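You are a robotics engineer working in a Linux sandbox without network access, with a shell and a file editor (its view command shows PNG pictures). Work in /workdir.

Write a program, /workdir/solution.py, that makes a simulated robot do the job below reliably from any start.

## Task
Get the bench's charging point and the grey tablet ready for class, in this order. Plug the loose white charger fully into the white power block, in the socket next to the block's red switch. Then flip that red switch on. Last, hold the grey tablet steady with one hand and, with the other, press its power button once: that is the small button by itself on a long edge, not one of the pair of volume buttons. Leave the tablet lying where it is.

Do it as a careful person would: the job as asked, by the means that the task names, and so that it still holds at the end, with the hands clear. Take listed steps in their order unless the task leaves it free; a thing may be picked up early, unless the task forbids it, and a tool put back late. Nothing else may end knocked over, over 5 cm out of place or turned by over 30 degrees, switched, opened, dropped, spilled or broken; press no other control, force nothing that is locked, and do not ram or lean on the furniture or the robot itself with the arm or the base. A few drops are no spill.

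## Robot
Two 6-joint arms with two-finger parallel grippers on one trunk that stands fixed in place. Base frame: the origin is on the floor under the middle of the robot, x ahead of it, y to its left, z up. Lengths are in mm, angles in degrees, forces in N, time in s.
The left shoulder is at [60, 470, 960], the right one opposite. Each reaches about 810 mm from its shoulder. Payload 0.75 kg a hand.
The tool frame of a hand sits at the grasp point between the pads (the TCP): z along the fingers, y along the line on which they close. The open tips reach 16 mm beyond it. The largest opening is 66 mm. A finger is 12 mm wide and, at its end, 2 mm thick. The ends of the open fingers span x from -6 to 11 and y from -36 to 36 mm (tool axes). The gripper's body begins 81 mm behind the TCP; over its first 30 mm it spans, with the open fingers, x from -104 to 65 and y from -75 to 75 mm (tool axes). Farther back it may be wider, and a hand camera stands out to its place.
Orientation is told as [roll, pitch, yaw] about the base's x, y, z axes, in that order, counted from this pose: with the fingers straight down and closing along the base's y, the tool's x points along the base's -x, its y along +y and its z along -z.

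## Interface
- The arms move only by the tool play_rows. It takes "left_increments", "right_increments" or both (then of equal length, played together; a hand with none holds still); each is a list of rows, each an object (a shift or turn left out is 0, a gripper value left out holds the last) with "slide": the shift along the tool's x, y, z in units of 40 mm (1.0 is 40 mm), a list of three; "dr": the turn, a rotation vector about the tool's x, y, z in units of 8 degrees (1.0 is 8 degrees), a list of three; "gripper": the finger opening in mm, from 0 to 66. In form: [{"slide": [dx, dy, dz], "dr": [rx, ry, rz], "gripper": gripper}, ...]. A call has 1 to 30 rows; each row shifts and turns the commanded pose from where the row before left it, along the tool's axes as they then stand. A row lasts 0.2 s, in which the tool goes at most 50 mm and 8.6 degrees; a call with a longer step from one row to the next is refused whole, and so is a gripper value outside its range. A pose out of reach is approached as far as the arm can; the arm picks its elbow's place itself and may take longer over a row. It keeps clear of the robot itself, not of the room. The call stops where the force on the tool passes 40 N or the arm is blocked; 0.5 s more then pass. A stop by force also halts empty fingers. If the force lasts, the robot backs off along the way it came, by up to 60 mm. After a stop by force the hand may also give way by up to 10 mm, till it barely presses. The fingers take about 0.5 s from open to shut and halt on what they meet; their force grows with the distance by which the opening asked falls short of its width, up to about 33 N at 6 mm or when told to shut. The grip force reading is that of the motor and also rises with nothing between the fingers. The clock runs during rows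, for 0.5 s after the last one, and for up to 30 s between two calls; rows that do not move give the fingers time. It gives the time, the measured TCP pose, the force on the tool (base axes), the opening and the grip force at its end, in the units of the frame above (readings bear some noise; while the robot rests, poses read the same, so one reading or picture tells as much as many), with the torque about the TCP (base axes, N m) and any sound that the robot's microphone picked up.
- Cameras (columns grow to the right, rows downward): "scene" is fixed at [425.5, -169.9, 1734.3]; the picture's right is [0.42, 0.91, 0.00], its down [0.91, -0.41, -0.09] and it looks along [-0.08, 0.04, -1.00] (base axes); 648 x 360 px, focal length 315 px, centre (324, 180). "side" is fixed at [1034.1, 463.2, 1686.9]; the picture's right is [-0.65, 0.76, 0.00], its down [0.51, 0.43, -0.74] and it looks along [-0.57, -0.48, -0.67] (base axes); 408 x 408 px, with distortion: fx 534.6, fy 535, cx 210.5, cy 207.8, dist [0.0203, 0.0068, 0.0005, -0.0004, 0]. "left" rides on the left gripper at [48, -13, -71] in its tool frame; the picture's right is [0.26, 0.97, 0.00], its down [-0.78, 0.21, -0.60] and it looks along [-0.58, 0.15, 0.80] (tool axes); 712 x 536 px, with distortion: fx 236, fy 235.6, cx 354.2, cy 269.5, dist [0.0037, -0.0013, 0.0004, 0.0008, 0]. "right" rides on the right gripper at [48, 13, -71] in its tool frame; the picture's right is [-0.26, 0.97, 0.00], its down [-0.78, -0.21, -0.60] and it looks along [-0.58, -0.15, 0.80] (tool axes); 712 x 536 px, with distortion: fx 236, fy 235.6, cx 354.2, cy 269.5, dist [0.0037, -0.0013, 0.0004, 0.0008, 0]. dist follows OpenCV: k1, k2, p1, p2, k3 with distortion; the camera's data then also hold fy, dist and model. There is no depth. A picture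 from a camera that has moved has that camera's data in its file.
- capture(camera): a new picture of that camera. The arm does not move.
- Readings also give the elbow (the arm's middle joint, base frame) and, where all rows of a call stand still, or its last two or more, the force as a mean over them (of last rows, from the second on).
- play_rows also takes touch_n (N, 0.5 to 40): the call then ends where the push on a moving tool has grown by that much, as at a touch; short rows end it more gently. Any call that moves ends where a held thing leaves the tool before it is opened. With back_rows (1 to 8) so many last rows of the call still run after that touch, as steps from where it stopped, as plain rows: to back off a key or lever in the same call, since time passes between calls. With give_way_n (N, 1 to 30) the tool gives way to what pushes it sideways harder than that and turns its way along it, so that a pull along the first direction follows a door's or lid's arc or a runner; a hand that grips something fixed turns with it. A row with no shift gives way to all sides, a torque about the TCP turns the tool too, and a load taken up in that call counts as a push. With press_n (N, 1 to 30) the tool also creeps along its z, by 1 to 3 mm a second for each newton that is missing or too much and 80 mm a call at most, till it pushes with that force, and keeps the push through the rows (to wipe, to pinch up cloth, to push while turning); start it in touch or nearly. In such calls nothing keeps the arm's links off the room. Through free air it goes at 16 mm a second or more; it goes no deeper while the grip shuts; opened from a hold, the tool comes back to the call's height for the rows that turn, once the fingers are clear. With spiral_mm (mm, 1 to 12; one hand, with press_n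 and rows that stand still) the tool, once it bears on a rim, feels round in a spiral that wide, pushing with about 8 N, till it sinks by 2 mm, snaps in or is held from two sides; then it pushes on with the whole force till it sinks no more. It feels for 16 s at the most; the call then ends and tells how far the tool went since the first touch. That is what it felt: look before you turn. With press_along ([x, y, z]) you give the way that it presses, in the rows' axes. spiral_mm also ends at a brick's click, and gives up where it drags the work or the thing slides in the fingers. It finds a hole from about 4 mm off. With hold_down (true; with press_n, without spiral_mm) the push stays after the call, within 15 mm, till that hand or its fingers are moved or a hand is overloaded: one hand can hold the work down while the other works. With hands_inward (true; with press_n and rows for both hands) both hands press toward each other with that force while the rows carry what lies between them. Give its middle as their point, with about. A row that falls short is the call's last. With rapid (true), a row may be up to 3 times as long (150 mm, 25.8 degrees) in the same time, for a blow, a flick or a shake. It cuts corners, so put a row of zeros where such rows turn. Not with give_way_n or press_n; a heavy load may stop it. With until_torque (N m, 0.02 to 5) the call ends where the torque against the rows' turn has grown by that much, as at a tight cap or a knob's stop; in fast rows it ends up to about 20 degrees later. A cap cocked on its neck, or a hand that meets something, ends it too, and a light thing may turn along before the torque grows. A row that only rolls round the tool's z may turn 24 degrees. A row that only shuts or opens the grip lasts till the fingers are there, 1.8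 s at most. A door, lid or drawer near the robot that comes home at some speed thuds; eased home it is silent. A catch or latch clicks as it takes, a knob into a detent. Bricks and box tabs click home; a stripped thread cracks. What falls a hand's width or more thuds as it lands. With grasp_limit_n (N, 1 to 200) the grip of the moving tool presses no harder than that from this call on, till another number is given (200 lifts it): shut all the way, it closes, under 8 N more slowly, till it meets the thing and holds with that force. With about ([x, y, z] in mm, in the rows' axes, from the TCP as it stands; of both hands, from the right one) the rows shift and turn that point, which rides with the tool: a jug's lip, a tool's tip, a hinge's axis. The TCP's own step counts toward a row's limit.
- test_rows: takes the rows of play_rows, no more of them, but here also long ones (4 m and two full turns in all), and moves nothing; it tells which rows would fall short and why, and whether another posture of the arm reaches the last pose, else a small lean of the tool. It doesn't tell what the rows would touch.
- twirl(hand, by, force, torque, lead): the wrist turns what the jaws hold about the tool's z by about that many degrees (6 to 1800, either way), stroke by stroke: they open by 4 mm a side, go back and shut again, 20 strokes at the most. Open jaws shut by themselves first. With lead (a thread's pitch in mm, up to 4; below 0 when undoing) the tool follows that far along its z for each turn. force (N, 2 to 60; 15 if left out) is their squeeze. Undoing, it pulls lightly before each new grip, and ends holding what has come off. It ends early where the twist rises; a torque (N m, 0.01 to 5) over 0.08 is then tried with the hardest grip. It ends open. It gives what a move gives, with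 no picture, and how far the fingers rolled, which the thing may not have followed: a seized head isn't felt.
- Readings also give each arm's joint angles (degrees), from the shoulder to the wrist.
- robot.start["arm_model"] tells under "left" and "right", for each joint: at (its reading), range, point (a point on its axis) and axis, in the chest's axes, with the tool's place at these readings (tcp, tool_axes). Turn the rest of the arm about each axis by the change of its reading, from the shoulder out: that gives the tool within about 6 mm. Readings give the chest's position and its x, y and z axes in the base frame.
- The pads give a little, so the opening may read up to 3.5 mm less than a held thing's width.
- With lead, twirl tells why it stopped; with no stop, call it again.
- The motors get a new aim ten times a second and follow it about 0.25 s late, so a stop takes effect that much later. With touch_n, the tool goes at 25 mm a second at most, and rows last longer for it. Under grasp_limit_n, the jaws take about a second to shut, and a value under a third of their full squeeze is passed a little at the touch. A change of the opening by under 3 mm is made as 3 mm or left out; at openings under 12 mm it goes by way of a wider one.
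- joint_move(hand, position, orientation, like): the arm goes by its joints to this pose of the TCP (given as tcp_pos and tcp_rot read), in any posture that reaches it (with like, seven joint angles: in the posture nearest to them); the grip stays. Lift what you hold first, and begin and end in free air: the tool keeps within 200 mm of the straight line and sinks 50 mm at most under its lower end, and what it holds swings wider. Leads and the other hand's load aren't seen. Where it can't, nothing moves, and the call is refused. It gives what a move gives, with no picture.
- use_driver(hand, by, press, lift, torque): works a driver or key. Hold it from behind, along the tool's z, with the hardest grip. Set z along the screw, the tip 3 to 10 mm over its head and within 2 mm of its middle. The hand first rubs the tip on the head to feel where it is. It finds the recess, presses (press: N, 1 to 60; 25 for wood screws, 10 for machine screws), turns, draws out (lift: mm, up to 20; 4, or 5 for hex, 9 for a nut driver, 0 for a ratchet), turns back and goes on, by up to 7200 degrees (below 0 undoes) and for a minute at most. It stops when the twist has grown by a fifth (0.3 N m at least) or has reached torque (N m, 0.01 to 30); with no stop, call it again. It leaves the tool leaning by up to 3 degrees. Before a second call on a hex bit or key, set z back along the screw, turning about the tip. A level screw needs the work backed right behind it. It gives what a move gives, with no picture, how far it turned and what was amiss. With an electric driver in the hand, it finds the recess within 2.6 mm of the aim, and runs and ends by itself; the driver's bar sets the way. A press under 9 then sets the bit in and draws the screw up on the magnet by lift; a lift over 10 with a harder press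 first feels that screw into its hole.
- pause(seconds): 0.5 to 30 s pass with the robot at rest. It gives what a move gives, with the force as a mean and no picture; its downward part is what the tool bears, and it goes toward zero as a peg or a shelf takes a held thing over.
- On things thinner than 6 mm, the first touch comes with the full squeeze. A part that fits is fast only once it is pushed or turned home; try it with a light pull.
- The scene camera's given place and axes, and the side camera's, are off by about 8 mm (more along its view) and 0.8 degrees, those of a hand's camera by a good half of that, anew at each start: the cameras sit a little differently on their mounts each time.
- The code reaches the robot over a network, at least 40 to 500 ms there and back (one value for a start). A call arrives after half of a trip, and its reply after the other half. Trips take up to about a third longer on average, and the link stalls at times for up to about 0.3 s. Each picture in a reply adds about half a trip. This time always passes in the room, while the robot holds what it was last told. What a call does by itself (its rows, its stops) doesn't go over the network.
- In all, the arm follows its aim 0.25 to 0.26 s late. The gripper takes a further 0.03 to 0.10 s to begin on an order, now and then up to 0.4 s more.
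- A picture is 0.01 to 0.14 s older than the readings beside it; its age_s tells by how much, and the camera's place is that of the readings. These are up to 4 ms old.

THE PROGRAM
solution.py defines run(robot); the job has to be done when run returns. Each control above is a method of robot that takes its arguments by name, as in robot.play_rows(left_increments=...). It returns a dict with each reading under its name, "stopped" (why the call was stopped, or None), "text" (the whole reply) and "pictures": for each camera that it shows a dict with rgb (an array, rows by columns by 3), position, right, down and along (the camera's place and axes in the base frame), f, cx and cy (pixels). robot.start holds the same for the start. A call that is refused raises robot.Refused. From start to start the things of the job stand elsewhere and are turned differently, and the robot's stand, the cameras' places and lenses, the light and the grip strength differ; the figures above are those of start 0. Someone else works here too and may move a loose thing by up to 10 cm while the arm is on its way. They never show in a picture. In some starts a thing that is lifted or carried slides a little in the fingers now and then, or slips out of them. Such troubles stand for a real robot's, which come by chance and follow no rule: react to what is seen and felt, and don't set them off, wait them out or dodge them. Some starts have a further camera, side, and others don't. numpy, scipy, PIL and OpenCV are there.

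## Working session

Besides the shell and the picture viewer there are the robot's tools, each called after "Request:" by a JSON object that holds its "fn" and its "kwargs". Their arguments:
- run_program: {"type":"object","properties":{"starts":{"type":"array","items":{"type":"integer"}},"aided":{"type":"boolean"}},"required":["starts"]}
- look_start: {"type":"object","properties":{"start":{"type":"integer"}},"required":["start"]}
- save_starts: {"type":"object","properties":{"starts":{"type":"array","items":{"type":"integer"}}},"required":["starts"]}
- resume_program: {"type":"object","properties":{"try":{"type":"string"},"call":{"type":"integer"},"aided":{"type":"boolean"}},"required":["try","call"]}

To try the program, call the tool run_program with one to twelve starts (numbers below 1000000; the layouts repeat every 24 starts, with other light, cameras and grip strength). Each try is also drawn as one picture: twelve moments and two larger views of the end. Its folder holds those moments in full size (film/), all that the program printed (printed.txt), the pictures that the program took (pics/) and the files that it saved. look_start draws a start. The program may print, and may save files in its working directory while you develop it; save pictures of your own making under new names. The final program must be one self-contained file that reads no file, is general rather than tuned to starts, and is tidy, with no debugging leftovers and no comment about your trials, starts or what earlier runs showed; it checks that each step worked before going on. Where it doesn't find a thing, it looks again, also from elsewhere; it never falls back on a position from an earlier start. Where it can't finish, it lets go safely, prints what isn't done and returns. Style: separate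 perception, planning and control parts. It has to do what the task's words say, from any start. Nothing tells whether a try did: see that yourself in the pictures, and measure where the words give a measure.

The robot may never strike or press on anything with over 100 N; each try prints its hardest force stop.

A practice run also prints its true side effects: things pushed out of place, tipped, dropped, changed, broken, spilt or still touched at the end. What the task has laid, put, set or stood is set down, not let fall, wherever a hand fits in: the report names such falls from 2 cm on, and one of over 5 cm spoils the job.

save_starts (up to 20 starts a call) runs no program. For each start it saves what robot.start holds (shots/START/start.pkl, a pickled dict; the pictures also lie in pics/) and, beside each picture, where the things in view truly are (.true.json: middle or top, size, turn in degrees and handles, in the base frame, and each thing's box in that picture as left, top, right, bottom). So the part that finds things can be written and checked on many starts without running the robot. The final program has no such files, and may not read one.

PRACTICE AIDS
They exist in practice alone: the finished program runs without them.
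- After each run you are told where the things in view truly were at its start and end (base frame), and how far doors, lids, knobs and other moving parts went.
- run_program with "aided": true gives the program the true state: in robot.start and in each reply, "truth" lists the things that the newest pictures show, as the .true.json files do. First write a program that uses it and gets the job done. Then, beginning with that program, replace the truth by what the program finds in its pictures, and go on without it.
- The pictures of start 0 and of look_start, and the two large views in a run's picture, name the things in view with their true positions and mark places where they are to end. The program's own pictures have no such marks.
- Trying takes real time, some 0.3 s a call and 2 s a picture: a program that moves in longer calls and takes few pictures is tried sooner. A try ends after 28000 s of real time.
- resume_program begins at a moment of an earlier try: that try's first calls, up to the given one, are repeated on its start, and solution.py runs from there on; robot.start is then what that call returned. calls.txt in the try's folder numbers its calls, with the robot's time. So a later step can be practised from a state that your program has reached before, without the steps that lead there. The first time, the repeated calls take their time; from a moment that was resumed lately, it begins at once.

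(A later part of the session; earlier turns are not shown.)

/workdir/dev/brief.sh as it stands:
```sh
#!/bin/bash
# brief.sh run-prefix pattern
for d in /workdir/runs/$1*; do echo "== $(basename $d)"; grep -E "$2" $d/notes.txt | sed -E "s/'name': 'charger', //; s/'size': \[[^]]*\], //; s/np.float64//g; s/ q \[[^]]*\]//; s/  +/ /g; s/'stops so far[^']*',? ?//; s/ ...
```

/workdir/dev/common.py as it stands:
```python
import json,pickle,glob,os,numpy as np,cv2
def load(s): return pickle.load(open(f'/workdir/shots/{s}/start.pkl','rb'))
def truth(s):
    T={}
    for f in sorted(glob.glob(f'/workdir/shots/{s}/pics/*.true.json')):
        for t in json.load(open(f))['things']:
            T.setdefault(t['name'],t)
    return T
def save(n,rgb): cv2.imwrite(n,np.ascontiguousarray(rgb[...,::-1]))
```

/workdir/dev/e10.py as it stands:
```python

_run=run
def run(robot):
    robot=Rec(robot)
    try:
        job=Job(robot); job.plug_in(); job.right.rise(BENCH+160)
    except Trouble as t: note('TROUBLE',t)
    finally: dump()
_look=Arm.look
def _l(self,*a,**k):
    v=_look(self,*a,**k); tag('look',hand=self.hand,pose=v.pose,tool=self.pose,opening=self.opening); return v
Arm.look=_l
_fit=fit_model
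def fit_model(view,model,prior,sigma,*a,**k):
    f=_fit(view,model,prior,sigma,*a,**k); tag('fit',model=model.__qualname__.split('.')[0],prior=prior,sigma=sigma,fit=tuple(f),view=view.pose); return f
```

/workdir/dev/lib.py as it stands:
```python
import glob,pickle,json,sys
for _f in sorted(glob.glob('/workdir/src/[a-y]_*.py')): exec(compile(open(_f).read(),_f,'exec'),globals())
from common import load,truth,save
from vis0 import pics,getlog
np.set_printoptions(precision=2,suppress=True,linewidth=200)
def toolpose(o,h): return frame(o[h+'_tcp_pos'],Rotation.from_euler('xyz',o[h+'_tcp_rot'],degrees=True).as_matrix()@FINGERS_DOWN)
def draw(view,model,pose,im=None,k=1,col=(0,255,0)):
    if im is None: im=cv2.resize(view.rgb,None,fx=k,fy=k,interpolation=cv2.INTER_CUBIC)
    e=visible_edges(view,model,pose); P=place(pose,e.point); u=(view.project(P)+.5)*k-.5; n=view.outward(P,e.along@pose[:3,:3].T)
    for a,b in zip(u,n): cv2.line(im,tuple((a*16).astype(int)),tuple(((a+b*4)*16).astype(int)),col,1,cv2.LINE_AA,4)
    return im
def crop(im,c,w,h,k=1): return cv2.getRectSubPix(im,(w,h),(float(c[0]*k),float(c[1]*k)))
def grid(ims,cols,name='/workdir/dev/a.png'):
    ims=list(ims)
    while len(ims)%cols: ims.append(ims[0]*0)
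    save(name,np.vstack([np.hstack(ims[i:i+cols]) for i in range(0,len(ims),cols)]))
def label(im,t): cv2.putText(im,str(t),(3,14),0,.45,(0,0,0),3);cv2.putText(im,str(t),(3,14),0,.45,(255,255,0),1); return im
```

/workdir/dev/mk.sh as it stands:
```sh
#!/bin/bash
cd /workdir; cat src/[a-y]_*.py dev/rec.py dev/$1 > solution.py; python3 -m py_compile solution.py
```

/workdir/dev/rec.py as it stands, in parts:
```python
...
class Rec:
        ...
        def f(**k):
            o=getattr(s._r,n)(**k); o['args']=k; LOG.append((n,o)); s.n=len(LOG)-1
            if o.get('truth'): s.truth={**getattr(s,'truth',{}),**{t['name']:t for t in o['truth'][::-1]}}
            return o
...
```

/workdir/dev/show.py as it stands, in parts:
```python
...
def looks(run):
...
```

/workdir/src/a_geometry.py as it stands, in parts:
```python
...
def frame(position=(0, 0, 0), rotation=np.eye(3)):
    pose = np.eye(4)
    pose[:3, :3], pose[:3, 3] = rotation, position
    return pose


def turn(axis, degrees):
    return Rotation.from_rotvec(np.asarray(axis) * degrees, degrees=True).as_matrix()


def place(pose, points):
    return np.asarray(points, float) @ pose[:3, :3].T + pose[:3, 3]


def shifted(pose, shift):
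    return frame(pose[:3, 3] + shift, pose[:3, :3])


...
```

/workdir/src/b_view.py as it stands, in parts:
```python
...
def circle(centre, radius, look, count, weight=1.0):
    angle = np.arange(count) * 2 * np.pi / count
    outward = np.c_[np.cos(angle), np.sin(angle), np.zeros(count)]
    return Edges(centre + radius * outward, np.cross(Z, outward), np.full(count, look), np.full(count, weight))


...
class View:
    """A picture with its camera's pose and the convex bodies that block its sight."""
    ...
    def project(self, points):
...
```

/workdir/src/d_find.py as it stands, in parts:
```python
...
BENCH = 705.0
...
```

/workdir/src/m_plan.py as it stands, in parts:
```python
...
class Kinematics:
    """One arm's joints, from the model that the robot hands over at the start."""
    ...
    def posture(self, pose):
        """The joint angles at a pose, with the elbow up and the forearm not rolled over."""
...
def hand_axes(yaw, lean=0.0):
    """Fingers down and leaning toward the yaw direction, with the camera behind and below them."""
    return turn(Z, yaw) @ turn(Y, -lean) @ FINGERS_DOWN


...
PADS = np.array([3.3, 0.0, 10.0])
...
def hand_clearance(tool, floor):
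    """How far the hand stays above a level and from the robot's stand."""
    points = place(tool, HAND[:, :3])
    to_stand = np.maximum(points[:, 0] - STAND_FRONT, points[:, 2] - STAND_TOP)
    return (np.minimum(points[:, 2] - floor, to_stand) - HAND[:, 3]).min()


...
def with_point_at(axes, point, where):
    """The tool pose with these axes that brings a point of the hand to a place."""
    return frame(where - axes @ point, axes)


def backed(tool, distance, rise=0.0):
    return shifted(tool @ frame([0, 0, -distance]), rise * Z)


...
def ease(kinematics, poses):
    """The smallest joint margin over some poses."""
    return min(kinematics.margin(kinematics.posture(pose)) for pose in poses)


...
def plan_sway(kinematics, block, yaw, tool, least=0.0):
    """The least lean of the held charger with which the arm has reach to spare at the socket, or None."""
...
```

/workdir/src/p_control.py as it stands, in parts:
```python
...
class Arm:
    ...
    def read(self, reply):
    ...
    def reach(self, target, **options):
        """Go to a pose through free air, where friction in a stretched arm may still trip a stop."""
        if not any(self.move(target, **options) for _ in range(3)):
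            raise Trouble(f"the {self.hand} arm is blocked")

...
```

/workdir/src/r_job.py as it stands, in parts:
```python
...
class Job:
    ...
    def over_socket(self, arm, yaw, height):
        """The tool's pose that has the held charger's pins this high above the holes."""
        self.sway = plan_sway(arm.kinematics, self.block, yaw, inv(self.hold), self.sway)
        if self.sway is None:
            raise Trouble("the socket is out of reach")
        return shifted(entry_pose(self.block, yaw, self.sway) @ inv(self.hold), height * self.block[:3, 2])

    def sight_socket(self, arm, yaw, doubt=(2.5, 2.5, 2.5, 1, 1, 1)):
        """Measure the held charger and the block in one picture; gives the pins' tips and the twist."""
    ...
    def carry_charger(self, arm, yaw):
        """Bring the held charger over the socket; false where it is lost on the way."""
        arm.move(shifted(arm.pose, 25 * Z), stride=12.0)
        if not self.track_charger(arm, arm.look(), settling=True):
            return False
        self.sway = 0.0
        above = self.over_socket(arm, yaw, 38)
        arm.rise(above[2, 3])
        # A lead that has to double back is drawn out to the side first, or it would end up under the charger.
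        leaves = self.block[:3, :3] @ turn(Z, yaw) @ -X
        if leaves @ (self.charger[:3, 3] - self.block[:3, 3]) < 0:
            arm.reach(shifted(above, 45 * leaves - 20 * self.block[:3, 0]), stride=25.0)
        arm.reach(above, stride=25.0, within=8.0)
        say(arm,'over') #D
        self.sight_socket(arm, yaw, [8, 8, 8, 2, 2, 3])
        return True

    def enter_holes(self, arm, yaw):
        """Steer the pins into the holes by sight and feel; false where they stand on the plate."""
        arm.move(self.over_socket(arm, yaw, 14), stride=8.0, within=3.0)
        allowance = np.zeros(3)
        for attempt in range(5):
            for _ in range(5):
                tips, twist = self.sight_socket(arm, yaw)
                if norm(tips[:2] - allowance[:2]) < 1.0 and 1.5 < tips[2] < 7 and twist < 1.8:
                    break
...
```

View /workdir/dev/a.png

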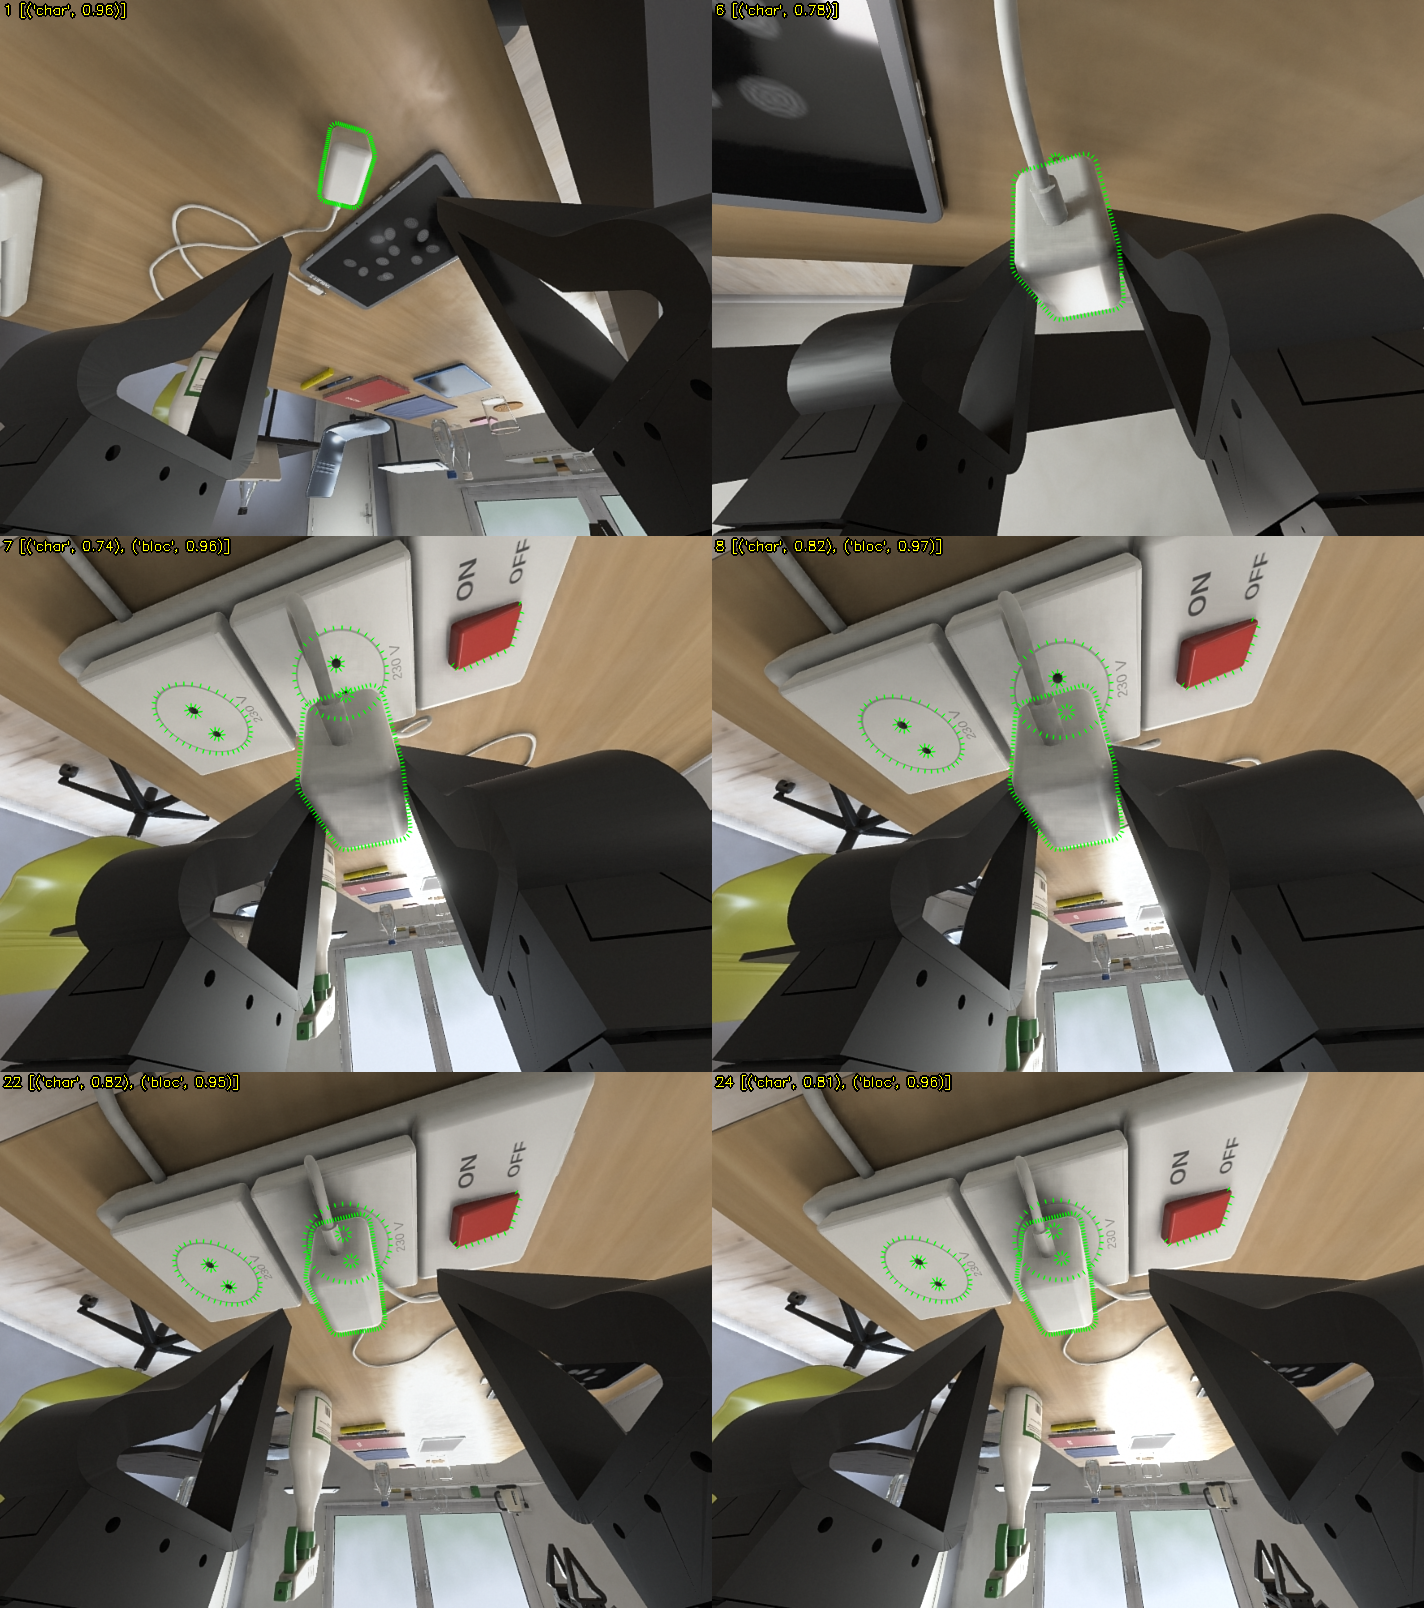

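View /workdir/runs/029_start1/film.png

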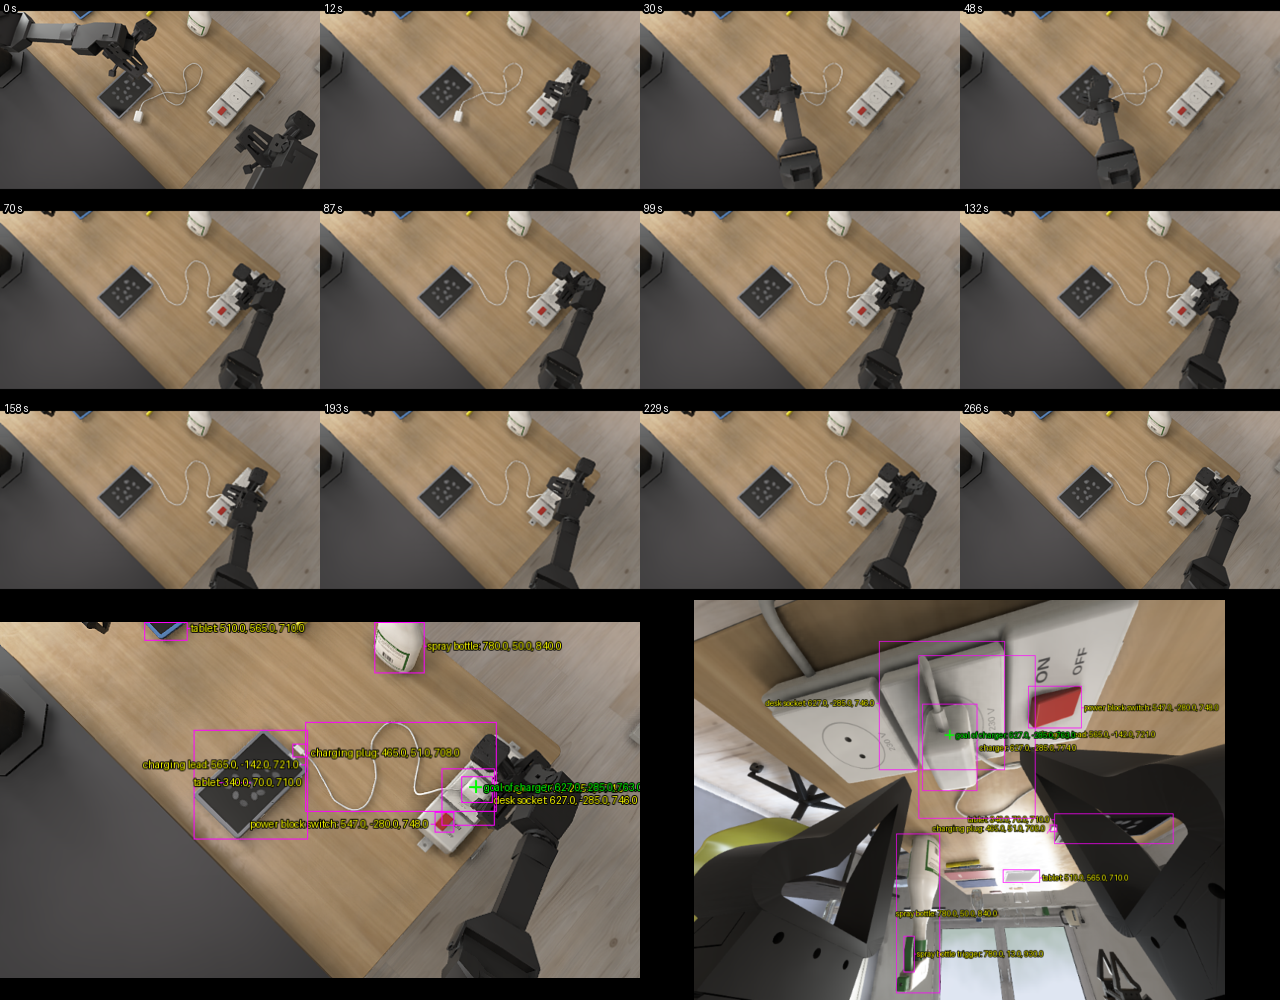

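```bash
cd /workdir; python3 - <<'E'
import re
p='src/r_job.py'; s=open(p).read()
old=s[s.index("        # A lead that has to double back"):s.index("    def enter_holes")]
new='''        leaves = self.block[:3, :3] @ turn(Z, yaw) @ -X
        if leaves @ (self.charger[:3, 3] - self.block[:3, 3]) > 0:
            arm.reach(above, stride=25.0, within=8.0)
            self.sight_socket(arm, yaw, [8, 8, 8, 2, 2, 3])
            return True
        # A lead that has to double back is first laid across the block beside the socket, or the charger would pinch it.
        aside = -42 * self.block[:3, 0]
        arm.reach(shifted(above, aside - 40 * leaves), stride=25.0)
        arm.reach(shifted(above, aside + 55 * leaves), stride=15.0, within=8.0)
        self.sight_socket(arm, yaw, [8, 8, 8, 2, 2, 3])
        arm.reach(shifted(self.over_socket(arm, yaw, 14), aside + 55 * leaves), stride=8.0)
        arm.reach(shifted(self.over_socket(arm, yaw, 14), 25 * leaves), stride=8.0)
        return True

'''
s=s.replace(old,new); open(p,'w').write(s)
E
dev/mk.sh e10.py
```

```text
(no output)
```

Request:
{"fn": "run_program", "kwargs": {"starts": [1,2,6,9,23], "aided": true}}

```text
start 1: the program ran to its end; ended at 103 s after 51 calls; force stops 1, the hardest at 40 N; side effects: none; picture: runs/030_start1/film.png
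truly, at the start (base frame, mm): charger middle [296.0, -56.0, 736.0], turned -150.0 degrees; desk socket middle [627.0, -285.0, 746.0], turned -90.0 degrees; power block switch middle [547.0, -280.0, 748.0], turned to -12.0 degrees (shut -12.0, open 12.0); tablet middle [340.0, 70.0, 710.0], turned 90.0 degrees; grey tablet power button middle [418.0, 2.0, 712.0], slid to -0.0 (shut 0.0, open 0.0); charging plug middle [465.0, 51.0, 708.0], turned 0.0 degrees; charging lead middle [501.0, -76.0, 711.0]; spray bottle trigger middle [780.0, 13.0, 930.0], turned to -0.0 degrees (shut 0.0, open 20.0)
truly, at the end (base frame, mm): charger middle [627.0, -283.0, 772.0], turned 90.0 degrees; desk socket middle [627.0, -285.0, 746.0], turned -90.0 degrees; power block switch middle [547.0, -280.0, 748.0], turned to -12.0 degrees (shut -12.0, open 12.0); tablet middle [340.0, 70.0, 710.0], turned 90.0 degrees; charging lead middle [559.0, -144.0, 720.0]; spray bottle trigger middle [780.0, 13.0, 930.0], turned to -0.0 degrees (shut 0.0, open 20.0); tablet middle [510.0, 565.0, 710.0], turned 176.0 degrees; spray bottle middle [780.0, 50.0, 840.0], turned 90.0 degrees; charging plug middle [465.0, 51.0, 708.0], turned 0.0 degrees
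truly, parts that move: power block switch turns from -12 (shut) to 12 (open) degrees: -12 at the start, -12 to -12 on the way, -12 at the end; grey tablet power button slides from 0 (shut) to 0 (open) mm: -0 at the start, -0 to -0 on the way, -0 at the end; spray bottle trigger turns from 0 (shut) to 20 (open) degrees: -0 at the start, -0 to -0 on the way, -0 at the end; grey tablet volume up button slides from 0 (shut) to 0 (open) mm: -0 at the start, -0 to -0 on the way, -0 at the end; grey tablet volume down button slides from 0 (shut) to 0 (open) mm: -0 at the start, -0 to -0 on the way, -0 at the end

start 2: the program ran to its end; ended at 125 s after 80 calls; force stops 0; side effects: none; picture: runs/030_start2/film.png
truly, at the start (base frame, mm): charger middle [282.0, -137.0, 736.0], turned 130.0 degrees; desk socket middle [627.0, -285.0, 746.0], turned -90.0 degrees; power block switch middle [547.0, -280.0, 748.0], turned to -12.0 degrees (shut -12.0, open 12.0); tablet middle [340.0, 70.0, 710.0], turned 90.0 degrees; charging plug middle [465.0, 51.0, 708.0], turned 0.0 degrees; charging lead middle [489.0, -143.0, 710.0]
truly, at the end (base frame, mm): charger middle [627.0, -285.0, 771.0], turned 90.0 degrees; desk socket middle [627.0, -285.0, 746.0], turned -90.0 degrees; power block switch middle [547.0, -280.0, 748.0], turned to -12.0 degrees (shut -12.0, open 12.0); tablet middle [340.0, 70.0, 710.0], turned 90.0 degrees; charging lead middle [581.0, -123.0, 721.0]; tablet middle [510.0, 565.0, 710.0], turned 176.0 degrees; spray bottle trigger middle [780.0, 13.0, 930.0], turned to -0.0 degrees (shut 0.0, open 20.0); spray bottle middle [780.0, 50.0, 840.0], turned 90.0 degrees; charging plug middle [465.0, 51.0, 708.0],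 turned 0.0 degrees
truly, parts that move: power block switch turns from -12 (shut) to 12 (open) degrees: -12 at the start, -12 to -12 on the way, -12 at the end; spray bottle trigger turns from 0 (shut) to 20 (open) degrees: -0 at the start, -0 to -0 on the way, -0 at the end; grey tablet volume down button slides from 0 (shut) to 0 (open) mm: -0 at the start, -0 to -0 on the way, -0 at the end; grey tablet power button slides from 0 (shut) to 0 (open) mm: -0 at the start, -0 to -0 on the way, -0 at the end; grey tablet volume up button slides from 0 (shut) to 0 (open) mm: -0 at the start, -0 to -0 on the way, -0 at the end

start 6: the program ran to its end; ended at 109 s after 57 calls; force stops 0; side effects: none; picture: runs/030_start6/film.png
truly, at the start (base frame, mm): charger middle [237.0, -100.0, 736.0], turned 145.0 degrees; desk socket middle [577.0, -235.0, 746.0], turned -90.0 degrees; power block switch middle [497.0, -230.0, 748.0], turned to -12.0 degrees (shut -12.0, open 12.0); tablet middle [290.0, 120.0, 710.0], turned 90.0 degrees; grey tablet power button middle [368.0, 52.0, 712.0], slid to -0.0 (shut 0.0, open 0.0); charging plug middle [415.0, 101.0, 708.0], turned 0.0 degrees; charging lead middle [448.0, -89.0, 710.0]; spray bottle trigger middle [730.0, 63.0, 930.0], turned to -0.0 degrees (shut 0.0, open 20.0); spray bottle middle [730.0, 100.0, 840.0], turned 90.0 degrees
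truly, at the end (base frame, mm): charger middle [577.0, -235.0, 771.0], turned 90.0 degrees; desk socket middle [577.0, -235.0, 746.0], turned -90.0 degrees; power block switch middle [497.0, -230.0, 748.0], turned to -12.0 degrees (shut -12.0, open 12.0); tablet middle [290.0, 120.0, 710.0], turned 90.0 degrees; charging lead middle [533.0, -74.0, 720.0]; spray bottle trigger middle [730.0, 63.0, 930.0], turned to -0.0 degrees (shut 0.0, open 20.0); tablet middle [460.0, 615.0, 710.0], turned 176.0 degrees; spray bottle middle [730.0, 100.0, 840.0], turned 90.0 degrees; charging plug middle [415.0, 101.0, 708.0], turned 0.0 degrees; highlighter middle [671.0, 315.0, 713.0], turned 95.0 degrees; pen middle [680.0, 375.0, 710.0], turned -4.0 degrees
truly, parts that move: power block switch turns from -12 (shut) to 12 (open) degrees: -12 at the start, -12 to -12 on the way, -12 at the end; grey tablet power button slides from 0 (shut) to 0 (open) mm: -0 at the start, -0 to -0 on the way, -0 at the end; spray bottle trigger turns from 0 (shut) to 20 (open) degrees: -0 at the start, -0 to -0 on the way, -0 at the end; grey tablet volume up button slides from 0 (shut) to 0 (open) mm: -0 at the start, -0 to -0 on the way, -0 at the end; grey tablet volume down button slides from 0 (shut) to 0 (open) mm: -0 at the start, -0 to -0 on the way, -0 at the end

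start 9: the program ran to its end; ended at 200 s after 102 calls; force stops 3, the hardest at 40 N; side effects: none; picture: runs/030_start9/film.png
truly, at the start (base frame, mm): charger middle [239.0, -68.0, 737.0], turned -127.0 degrees; desk socket middle [577.0, -235.0, 746.0], turned -90.0 degrees; power block switch middle [497.0, -230.0, 748.0], turned to -12.0 degrees (shut -12.0, open 12.0); tablet middle [290.0, 120.0, 710.0], turned 90.0 degrees; grey tablet power button middle [368.0, 52.0, 712.0], slid to -0.0 (shut 0.0, open 0.0); grey tablet volume down button middle [256.0, 52.0, 712.0], slid to -0.0 (shut 0.0, open 0.0); charging lead middle [432.0, -61.0, 710.0]; charging plug middle [415.0, 101.0, 708.0], turned 0.0 degrees; spray bottle trigger middle [730.0, 63.0, 930.0], turned to -0.0 degrees (shut 0.0, open 20.0); spray bottle middle [730.0, 100.0, 840.0], turned 90.0 degrees
truly, at the end (base frame, mm): charger middle [577.0, -235.0, 774.0], turned 90.0 degrees; desk socket middle [577.0, -235.0, 746.0], turned -90.0 degrees; power block switch middle [497.0, -230.0, 748.0], turned to -12.0 degrees (shut -12.0, open 12.0); tablet middle [290.0, 120.0, 710.0], turned 90.0 degrees; charging lead middle [502.0, -116.0, 723.0]; spray bottle trigger middle [730.0, 63.0, 930.0], turned to -0.0 degrees (shut 0.0, open 20.0); tablet middle [460.0, 615.0, 710.0], turned 176.0 degrees; spray bottle middle [730.0, 100.0, 840.0], turned 90.0 degrees; charging plug middle [415.0, 101.0, 708.0], turned 0.0 degrees; highlighter middle [671.0, 315.0, 713.0], turned 95.0 degrees; pen middle [680.0, 375.0, 710.0], turned -4.0 degrees; notebook middle [675.0, 500.0, 711.0], turned -93.0 degrees; grey tablet volume down button middle [256.0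, 52.0, 712.0], slid to -0.0 (shut 0.0, open 0.0)
truly, parts that move: power block switch turns from -12 (shut) to 12 (open) degrees: -12 at the start, -12 to -12 on the way, -12 at the end; grey tablet power button slides from 0 (shut) to 0 (open) mm: -0 at the start, -0 to -0 on the way, -0 at the end; grey tablet volume down button slides from 0 (shut) to 0 (open) mm: -0 at the start, -0 to -0 on the way, -0 at the end; spray bottle trigger turns from 0 (shut) to 20 (open) degrees: -0 at the start, -0 to -0 on the way, -0 at the end; grey tablet volume up button slides from 0 (shut) to 0 (open) mm: -0 at the start, -0 to -0 on the way, -0 at the end

start 23: the program ran to its end; ended at 156 s after 85 calls; force stops 0; side effects: none; picture: runs/030_start23/film.png
truly, at the start (base frame, mm): charger middle [305.0, -56.0, 736.0], turned 108.0 degrees; desk socket middle [627.0, -185.0, 746.0], turned -90.0 degrees; power block switch middle [547.0, -180.0, 748.0], turned to -12.0 degrees (shut -12.0, open 12.0); tablet middle [340.0, 170.0, 710.0], turned 90.0 degrees; charging lead middle [491.0, -56.0, 710.0]; charging plug middle [465.0, 151.0, 708.0], turned 0.0 degrees
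truly, at the end (base frame, mm): charger middle [627.0, -185.0, 771.0], turned 90.0 degrees; desk socket middle [627.0, -185.0, 746.0], turned -90.0 degrees; power block switch middle [547.0, -180.0, 748.0], turned to -12.0 degrees (shut -12.0, open 12.0); tablet middle [340.0, 170.0, 710.0], turned 90.0 degrees; charging lead middle [587.0, -29.0, 721.0]; spray bottle trigger middle [780.0, 113.0, 930.0], turned to -0.0 degrees (shut 0.0, open 20.0); charging plug middle [465.0, 151.0, 708.0], turned 0.0 degrees; spray bottle middle [780.0, 150.0, 840.0], turned 90.0 degrees; tablet middle [510.0, 665.0, 710.0], turned 176.0 degrees
truly, parts that move: power block switch turns from -12 (shut) to 12 (open) degrees: -12 at the start, -12 to -12 on the way, -12 at the end; spray bottle trigger turns from 0 (shut) to 20 (open) degrees: -0 at the start, -0 to -0 on the way, -0 at the end; grey tablet power button slides from 0 (shut) to 0 (open) mm: -0 at the start, -0 to -0 on the way, -0 at the end; grey tablet volume down button slides from 0 (shut) to 0 (open) mm: -0 at the start, -0 to -0 on the way, -0 at the end; grey tablet volume up button slides from 0 (shut) to 0 (open) mm: -0 at the start, -0 to -0 on the way, -0 at the end
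```

```bash
cd /workdir; cat > dev/last.py <<'E'
"""last.py run... : the last hand picture with the charger in the socket of each run"""
from show import *
ims=[]
for run in sys.argv[1:]:
    LK=looks(run); c=[l for l in LK if l['opening']>60 and {'charger_model','block_model'}<= {f['model'] for f in l['fits']}]
    l=c[0]; b=[f for f in l['fits'] if f['model']=='charger_model'][0]
    cc=l['view'].project(place(b['fit'][0],[0,0,-12.])); k=1.2
    im=cv2.resize(l['view'].rgb,None,fx=k,fy=k,interpolation=cv2.INTER_CUBIC)
    ims.append(label(crop(im,cc,440,440,k),run))
grid(ims,3)
E
python3 dev/last.py 030_start1 030_start2 030_start6 030_start9 030_start23; dev/brief.sh 030 'grasp|proud|TROUBLE' 170
```

```text
== 030_start1
grasp ((-0.0), (24.99999999999999)) [297.69 -57.29 744.9 ] -149.84140176206392 0.9614648809035619 [ 0. -0.02 -0.05 0.13 -0.12 -0.03]
 proud 0.78 0.95 [ 2.35 -0.11 0.08 1.11 1.07 0.09] {'centre': [627.0, -283.0, 772.0], 'yaw': 90.0, 'tilt': 3, 'foot_top_z': [739.0, 805.0]}
== 030_start2
grasp ((-0.0), (39.99999999999999)) [ 275.22 -132.03 744.33] 128.79438550255864 0.8174227644999822 [ 0. -0.04 0.01 1.44 1.4 0.24]
 proud 0.59 0.77 [ 3.24 0.07 -1.54 -2.26 -1.22 0.08] {'centre': [627.0, -285.0, 771.0], 'yaw': 90.0, 'tilt': 0, 'foot_top_z': [739.0, 802.0]}
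== 030_start23
grasp ((-0.0), (39.99999999999999)) [304.5 -56.32 743.09] 107.82264496786155 0.9649363254507383 [ 0. -0.11 -0.21 1.77 -0.37 0.25]
 proud 0.82 0.92 [ 1.25 -0.19 6.38 0.61 0.57 -0.48] {'centre': [627.0, -184.0, 777.0], 'yaw': 90.0, 'tilt': 3, 'foot_top_z': [744.0, 810.0]}
 proud 0.83 0.94 [ 0.68 0.43 -0.92 -0.25 -1.13 -0.85] {'centre': [627.0, -185.0, 771.0], 'yaw': 90.0, 'tilt': 0, 'foot_top_z': [739.0, 802.0]}
== 030_start6
grasp ((-0.0), (39.99999999999999)) [ 247.54 -103.69 747.08] 145.34823358171874 0.8939044306675593 [ 0. -0.02 -0.13 -3.28 -1.63 -0.46]
 proud 0.6 0.8 [ 1.57 -0.05 -1.17 -1.82 -0.22 -0.26] {'centre': [577.0, -235.0, 771.0], 'yaw': 90.0, 'tilt': 0, 'foot_top_z': [739.0, 802.0]}
== 030_start9
grasp ((-0.0), (34.999999999999986)) [240.88 -70.69 744.66] -127.55717415689949 0.9119789344569047 [ 0. -0.05 -0.07 -1. 0.33 -0.16]
 proud 0.77 0.9 [ 0.53 0.63 3.06 -0.57 0.34 -1.32] {'centre': [577.0, -236.0, 775.0], 'yaw': 90.0, 'tilt': 2, 'foot_top_z': [743.0, 807.0]}
 proud 0.73 0.89 [ 1.05 -0. 2.65 0.34 -0.57 -0.8 ] {'centre': [577.0, -235.0, 774.0], 'yaw': 90.0, 'tilt': 1, 'foot_top_z': [742.0, 806.0]}
 proud 0.79 0.86 [ 1.07 0.15 2.48 0.36 -0.14 -0.8 ] {'centre': [578.0, -235.0, 774.0], 'yaw': 90.0, 'tilt': 1, 'foot_top_z': [742.0, 806.0]}
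TROUBLE the charger did not go fully in
```

View /workdir/dev/a.png

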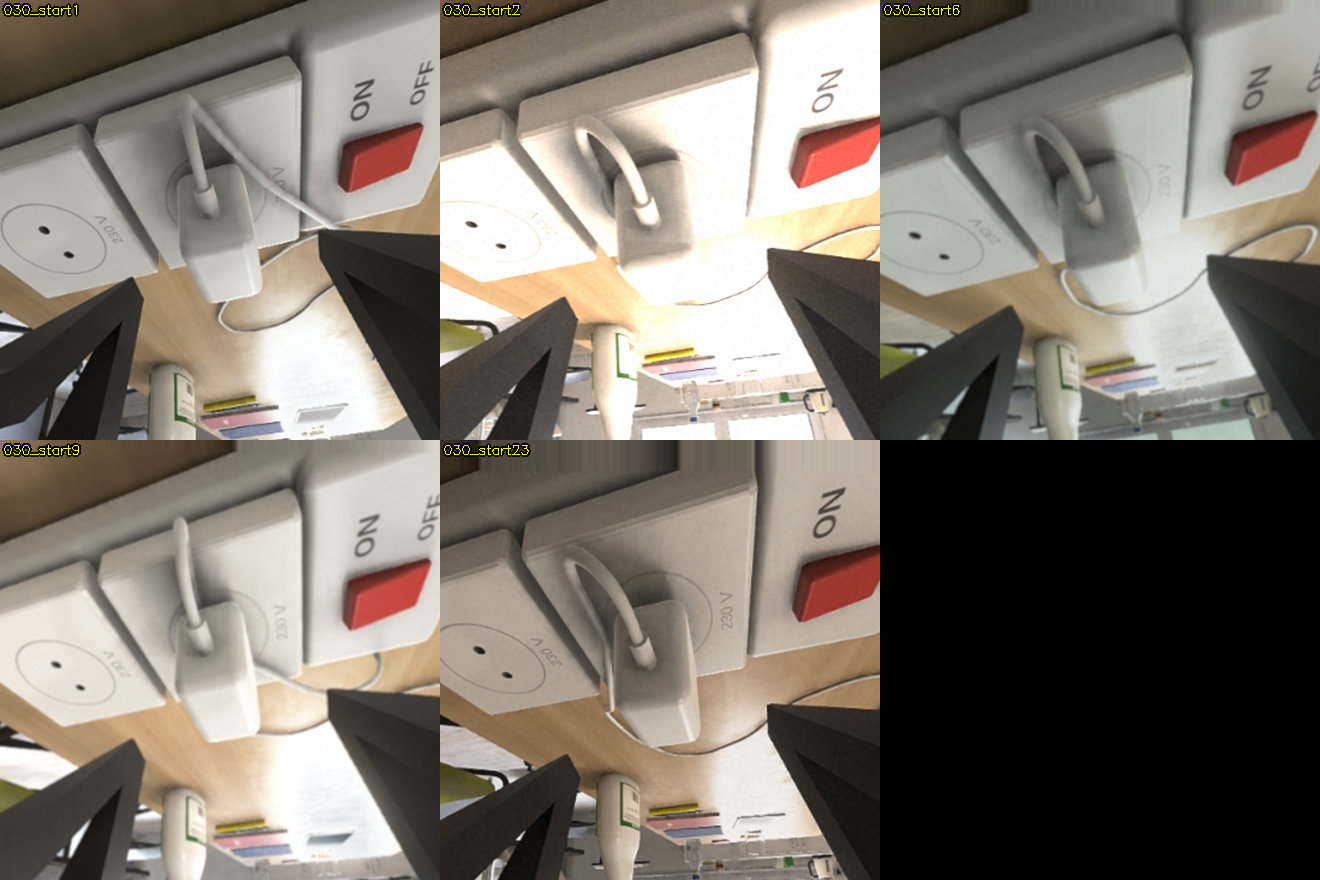

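```bash
cd /workdir; cat dev/lib.py | head -60; cat dev/t26.py | head -40
```

```text
import glob,pickle,json,sys
for _f in sorted(glob.glob('/workdir/src/[a-y]_*.py')): exec(compile(open(_f).read(),_f,'exec'),globals())
from common import load,truth,save
from vis0 import pics,getlog
np.set_printoptions(precision=2,suppress=True,linewidth=200)
def toolpose(o,h): return frame(o[h+'_tcp_pos'],Rotation.from_euler('xyz',o[h+'_tcp_rot'],degrees=True).as_matrix()@FINGERS_DOWN)
def draw(view,model,pose,im=None,k=1,col=(0,255,0)):
    if im is None: im=cv2.resize(view.rgb,None,fx=k,fy=k,interpolation=cv2.INTER_CUBIC)
    e=visible_edges(view,model,pose); P=place(pose,e.point); u=(view.project(P)+.5)*k-.5; n=view.outward(P,e.along@pose[:3,:3].T)
    for a,b in zip(u,n): cv2.line(im,tuple((a*16).astype(int)),tuple(((a+b*4)*16).astype(int)),col,1,cv2.LINE_AA,4)
    return im
def crop(im,c,w,h,k=1): return cv2.getRectSubPix(im,(w,h),(float(c[0]*k),float(c[1]*k)))
def grid(ims,cols,name='/workdir/dev/a.png'):
    ims=list(ims)
    while len(ims)%cols: ims.append(ims[0]*0)
    save(name,np.vstack([np.hstack(ims[i:i+cols]) for i in range(0,len(ims),cols)]))
def label(im,t): cv2.putText(im,str(t),(3,14),0,.45,(0,0,0),3);cv2.putText(im,str(t),(3,14),0,.45,(255,255,0),1); return im
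from lib import *
st=load(10); k=Kinematics(st,'right')
for s in range(24):
    T=truth(s); c=T['charger']; sw=np.array(T['power block switch']['centre'])
    ch=frame([*c['centre'][:2],746],turn(Z,c['yaw'])); b=frame([sw[0]+80+3,sw[1]-5,756]); row=[]
    for lean in (0,10,20,30,40):
        tool=with_point_at(hand_axes(180,lean),PADS,-4*Z); pick=ch@tool
        cl=min(hand_clearance(p,BENCH) for p in (pick,backed(pick,65,15))); m=ease(k,[pick,backed(pick,65,15),backed(pick,0,70)]); m0=ease(k,[pick,backed(pick,0,40)])
        row.append(f"{lean}:c{min(cl,99):.0f} m{m:.0f}/{m0:.0f} s{plan_sway(k,b,-90,tool)}")
    if not(-110<c['yaw']<0): print(s,c['centre'][:2],c['yaw'],b[:2,3],' | '.join(row))
```

```bash
cd /workdir; cat > dev/t30.py <<'E'
from lib import *
st=load(10); k=Kinematics(st,'right')
for s in range(24):
    T=truth(s); c=T['charger']; sw=np.array(T['power block switch']['centre'])
    ch=frame([*c['centre'][:2],746],turn(Z,c['yaw'])); b=frame([sw[0]+80+3,sw[1]-5,756]); row=[]
    for lean in (-30,-20,-10,0,10,20,30,40):
        tool=with_point_at(hand_axes(180,lean),PADS,-4*Z); pick=ch@tool
        cl=min(hand_clearance(p,BENCH) for p in (pick,backed(pick,65,15))); m=ease(k,[pick,backed(pick,65,15),backed(pick,0,70)])
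        sw_=plan_sway(k,b,-90,tool)
        row.append(f"{m:3.0f}{'c' if cl<8 else ' '}{'-' if sw_ is None else int(sw_)}")
    q=k.posture(ch@with_point_at(hand_axes(180,0),PADS,-4*Z))
    print(f"{s:2d}",c['centre'][:2],f"{c['yaw']:5.0f}",b[:2,3],'|'.join(row),'q6',None if q is None else round(q[5]))
E
python3 dev/t30.py
```

```text
 0 [291.0, -62.0]   -65 [ 630. -285.]  14c-| 20c10| 25c5| 29c2| 31 0| 29 0| 28 0| 30 0 q6 -54
 1 [296.0, -56.0]  -150 [ 630. -285.]   0 -| 15 10| 22 5| 27 2| 30c0| 18c0| 13c0| 17c0 q6 30
 2 [282.0, -137.0]   130 [ 630. -285.]  35 -| 31 10| 29c5| 31c2| 36c0| 33c0| 29c0| 25c0 q6 106
 3 [350.0, -7.0]     3 [ 580. -235.]  22c-| 21 4| 20 0| 16 0| 11 0| -2 0| -1 0| -1 0 q6 -125
 4 [325.0, -144.0]   146 [ 580. -285.]  29 3| 32 0| 34 0| 34 0| 34 0| 34 0| 31c0| 28c0 q6 84
 5 [348.0, -20.0]  -103 [ 630. -235.]  -1 -|-10 -|  9 -| 18 6| 23 3| 22 1| 10 0|  8 0 q6 -20
 6 [237.0, -100.0]   145 [ 580. -235.]  33 -| 35c4| 32c0| 33c0| 36c0| 33c0| 30c0| 25c0 q6 99
 7 [321.0, -87.0]   -95 [ 630. -235.]   7 -| 17 -| 24 -| 29 6| 28 3| 16 1| 11 0| 17 0 q6 -29
 8 [289.0, -77.0]   -78 [ 630. -235.]  14c-| 20c-| 26c-| 31c6| 29 3| 21 1| 19 0| 24 0 q6 -42
 9 [239.0, -68.0]  -127 [ 580. -235.]  12 -| 20c4| 27c0| 33c0| 23c0|  8c0|  0c0|  5c0 q6 13
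10 [367.0, 49.0]   112 [ 630. -185.]  13 -| 11 -|  7 -| -2 -| -1 8| -1 5| -1 3| -1 2 q6 127
11 [352.0, 5.0]   -53 [ 630. -185.]  -1c-|  2 -|  9 -| 13 -| 15 8| 16 5| 16 3| 14 2 q6 -68
12 [320.0, 6.0]    78 [ 630. -185.]   8 -| 22 -| 15 -| 12 -|  9 8| -1 5| -1 3| -1 2 q6 163
13 [331.0, -30.0]    69 [ 580. -235.]   2 -| 13 4|  8 0|  6 0|  4 0| -1 0| -1 0| -1 0 q6 169
14 [408.0, 11.0]    70 [ 630. -235.]  15 -| 18 -| 13 -|  3 6| -1 3| -1 1| -1 0| -1 0 q6 164
15 [279.0, -90.0]   -39 [ 630. -285.]  25c-| 29c10| 32c5| 33c2| 33 0| 32 0| 30 0| 27 0 q6 -81
16 [404.0, -158.0]   116 [ 630. -285.]  28 -| 30 10| 31 5| 30 2| 28 0| 25 0| 21 0| 16 0 q6 106
17 [362.0, -39.0]   -40 [ 630. -235.]  12c-| 16 -| 18 -| 20 6| 20 3| 19 1| 16 0| 13 0 q6 -85
18 [306.0, -75.0]    -6 [ 580. -235.]  30c-| 31c4| 31c0| 30c0| 27 0| 23 0| 18 0| 12 0 q6 -116
19 [350.0, -57.0]    53 [ 630. -235.]  -3c-| -2 -| -3 -| -3 6| -3 3| -3 1| -1 0| -1 0 q6 -178
20 [392.0, -140.0]   -60 [ 630. -285.]  20 -| 24 10| 27 5| 29 2| 30 0| 29 0| 28 0| 25 0 q6 -75
21 [305.0, -73.0]   -82 [ 630. -235.]  10 -| 18 -| 24 -| 29 6| 30 3| 21 1| 18 0| 23 0 q6 -39
22 [324.0, -30.0]   -19 [ 630. -235.]  20c-| 22c-| 23c-| 22c6| 20 3| 17 1| 13 0|  8 0 q6 -102
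23 [305.0, -56.0]   108 [ 630. -185.]  25 -| 27 -| 30 -| 28 -| 23 8| 18 5| 11c3| -1c2 q6 131
```

```bash
cd /workdir; cat > dev/t31.py <<'E'
from lib import *
ims=[]
for s in (6,9):
    st=load(s)
    for cam in ('side','scene'):
        if cam in st['pictures']:
            v=View(st['pictures'][cam]); k=2 if cam=='side' else 1.26
            im=cv2.resize(v.rgb,None,fx=k,fy=k,interpolation=cv2.INTER_CUBIC)
            for z in (705,835):
                P=np.array([[185,y,z] for y in range(-600,601,50)],float); u=v.project(P)*k
                for a in u: cv2.circle(im,tuple(a.astype(int)),2,(255,0,0),-1)
            out=np.zeros((816,816,3),np.uint8); out[:im.shape[0],:im.shape[1]]=im[:816,:816]; ims.append(out)
grid(ims[:2],2)
E
python3 dev/t31.py
```

```text
(no output)
```

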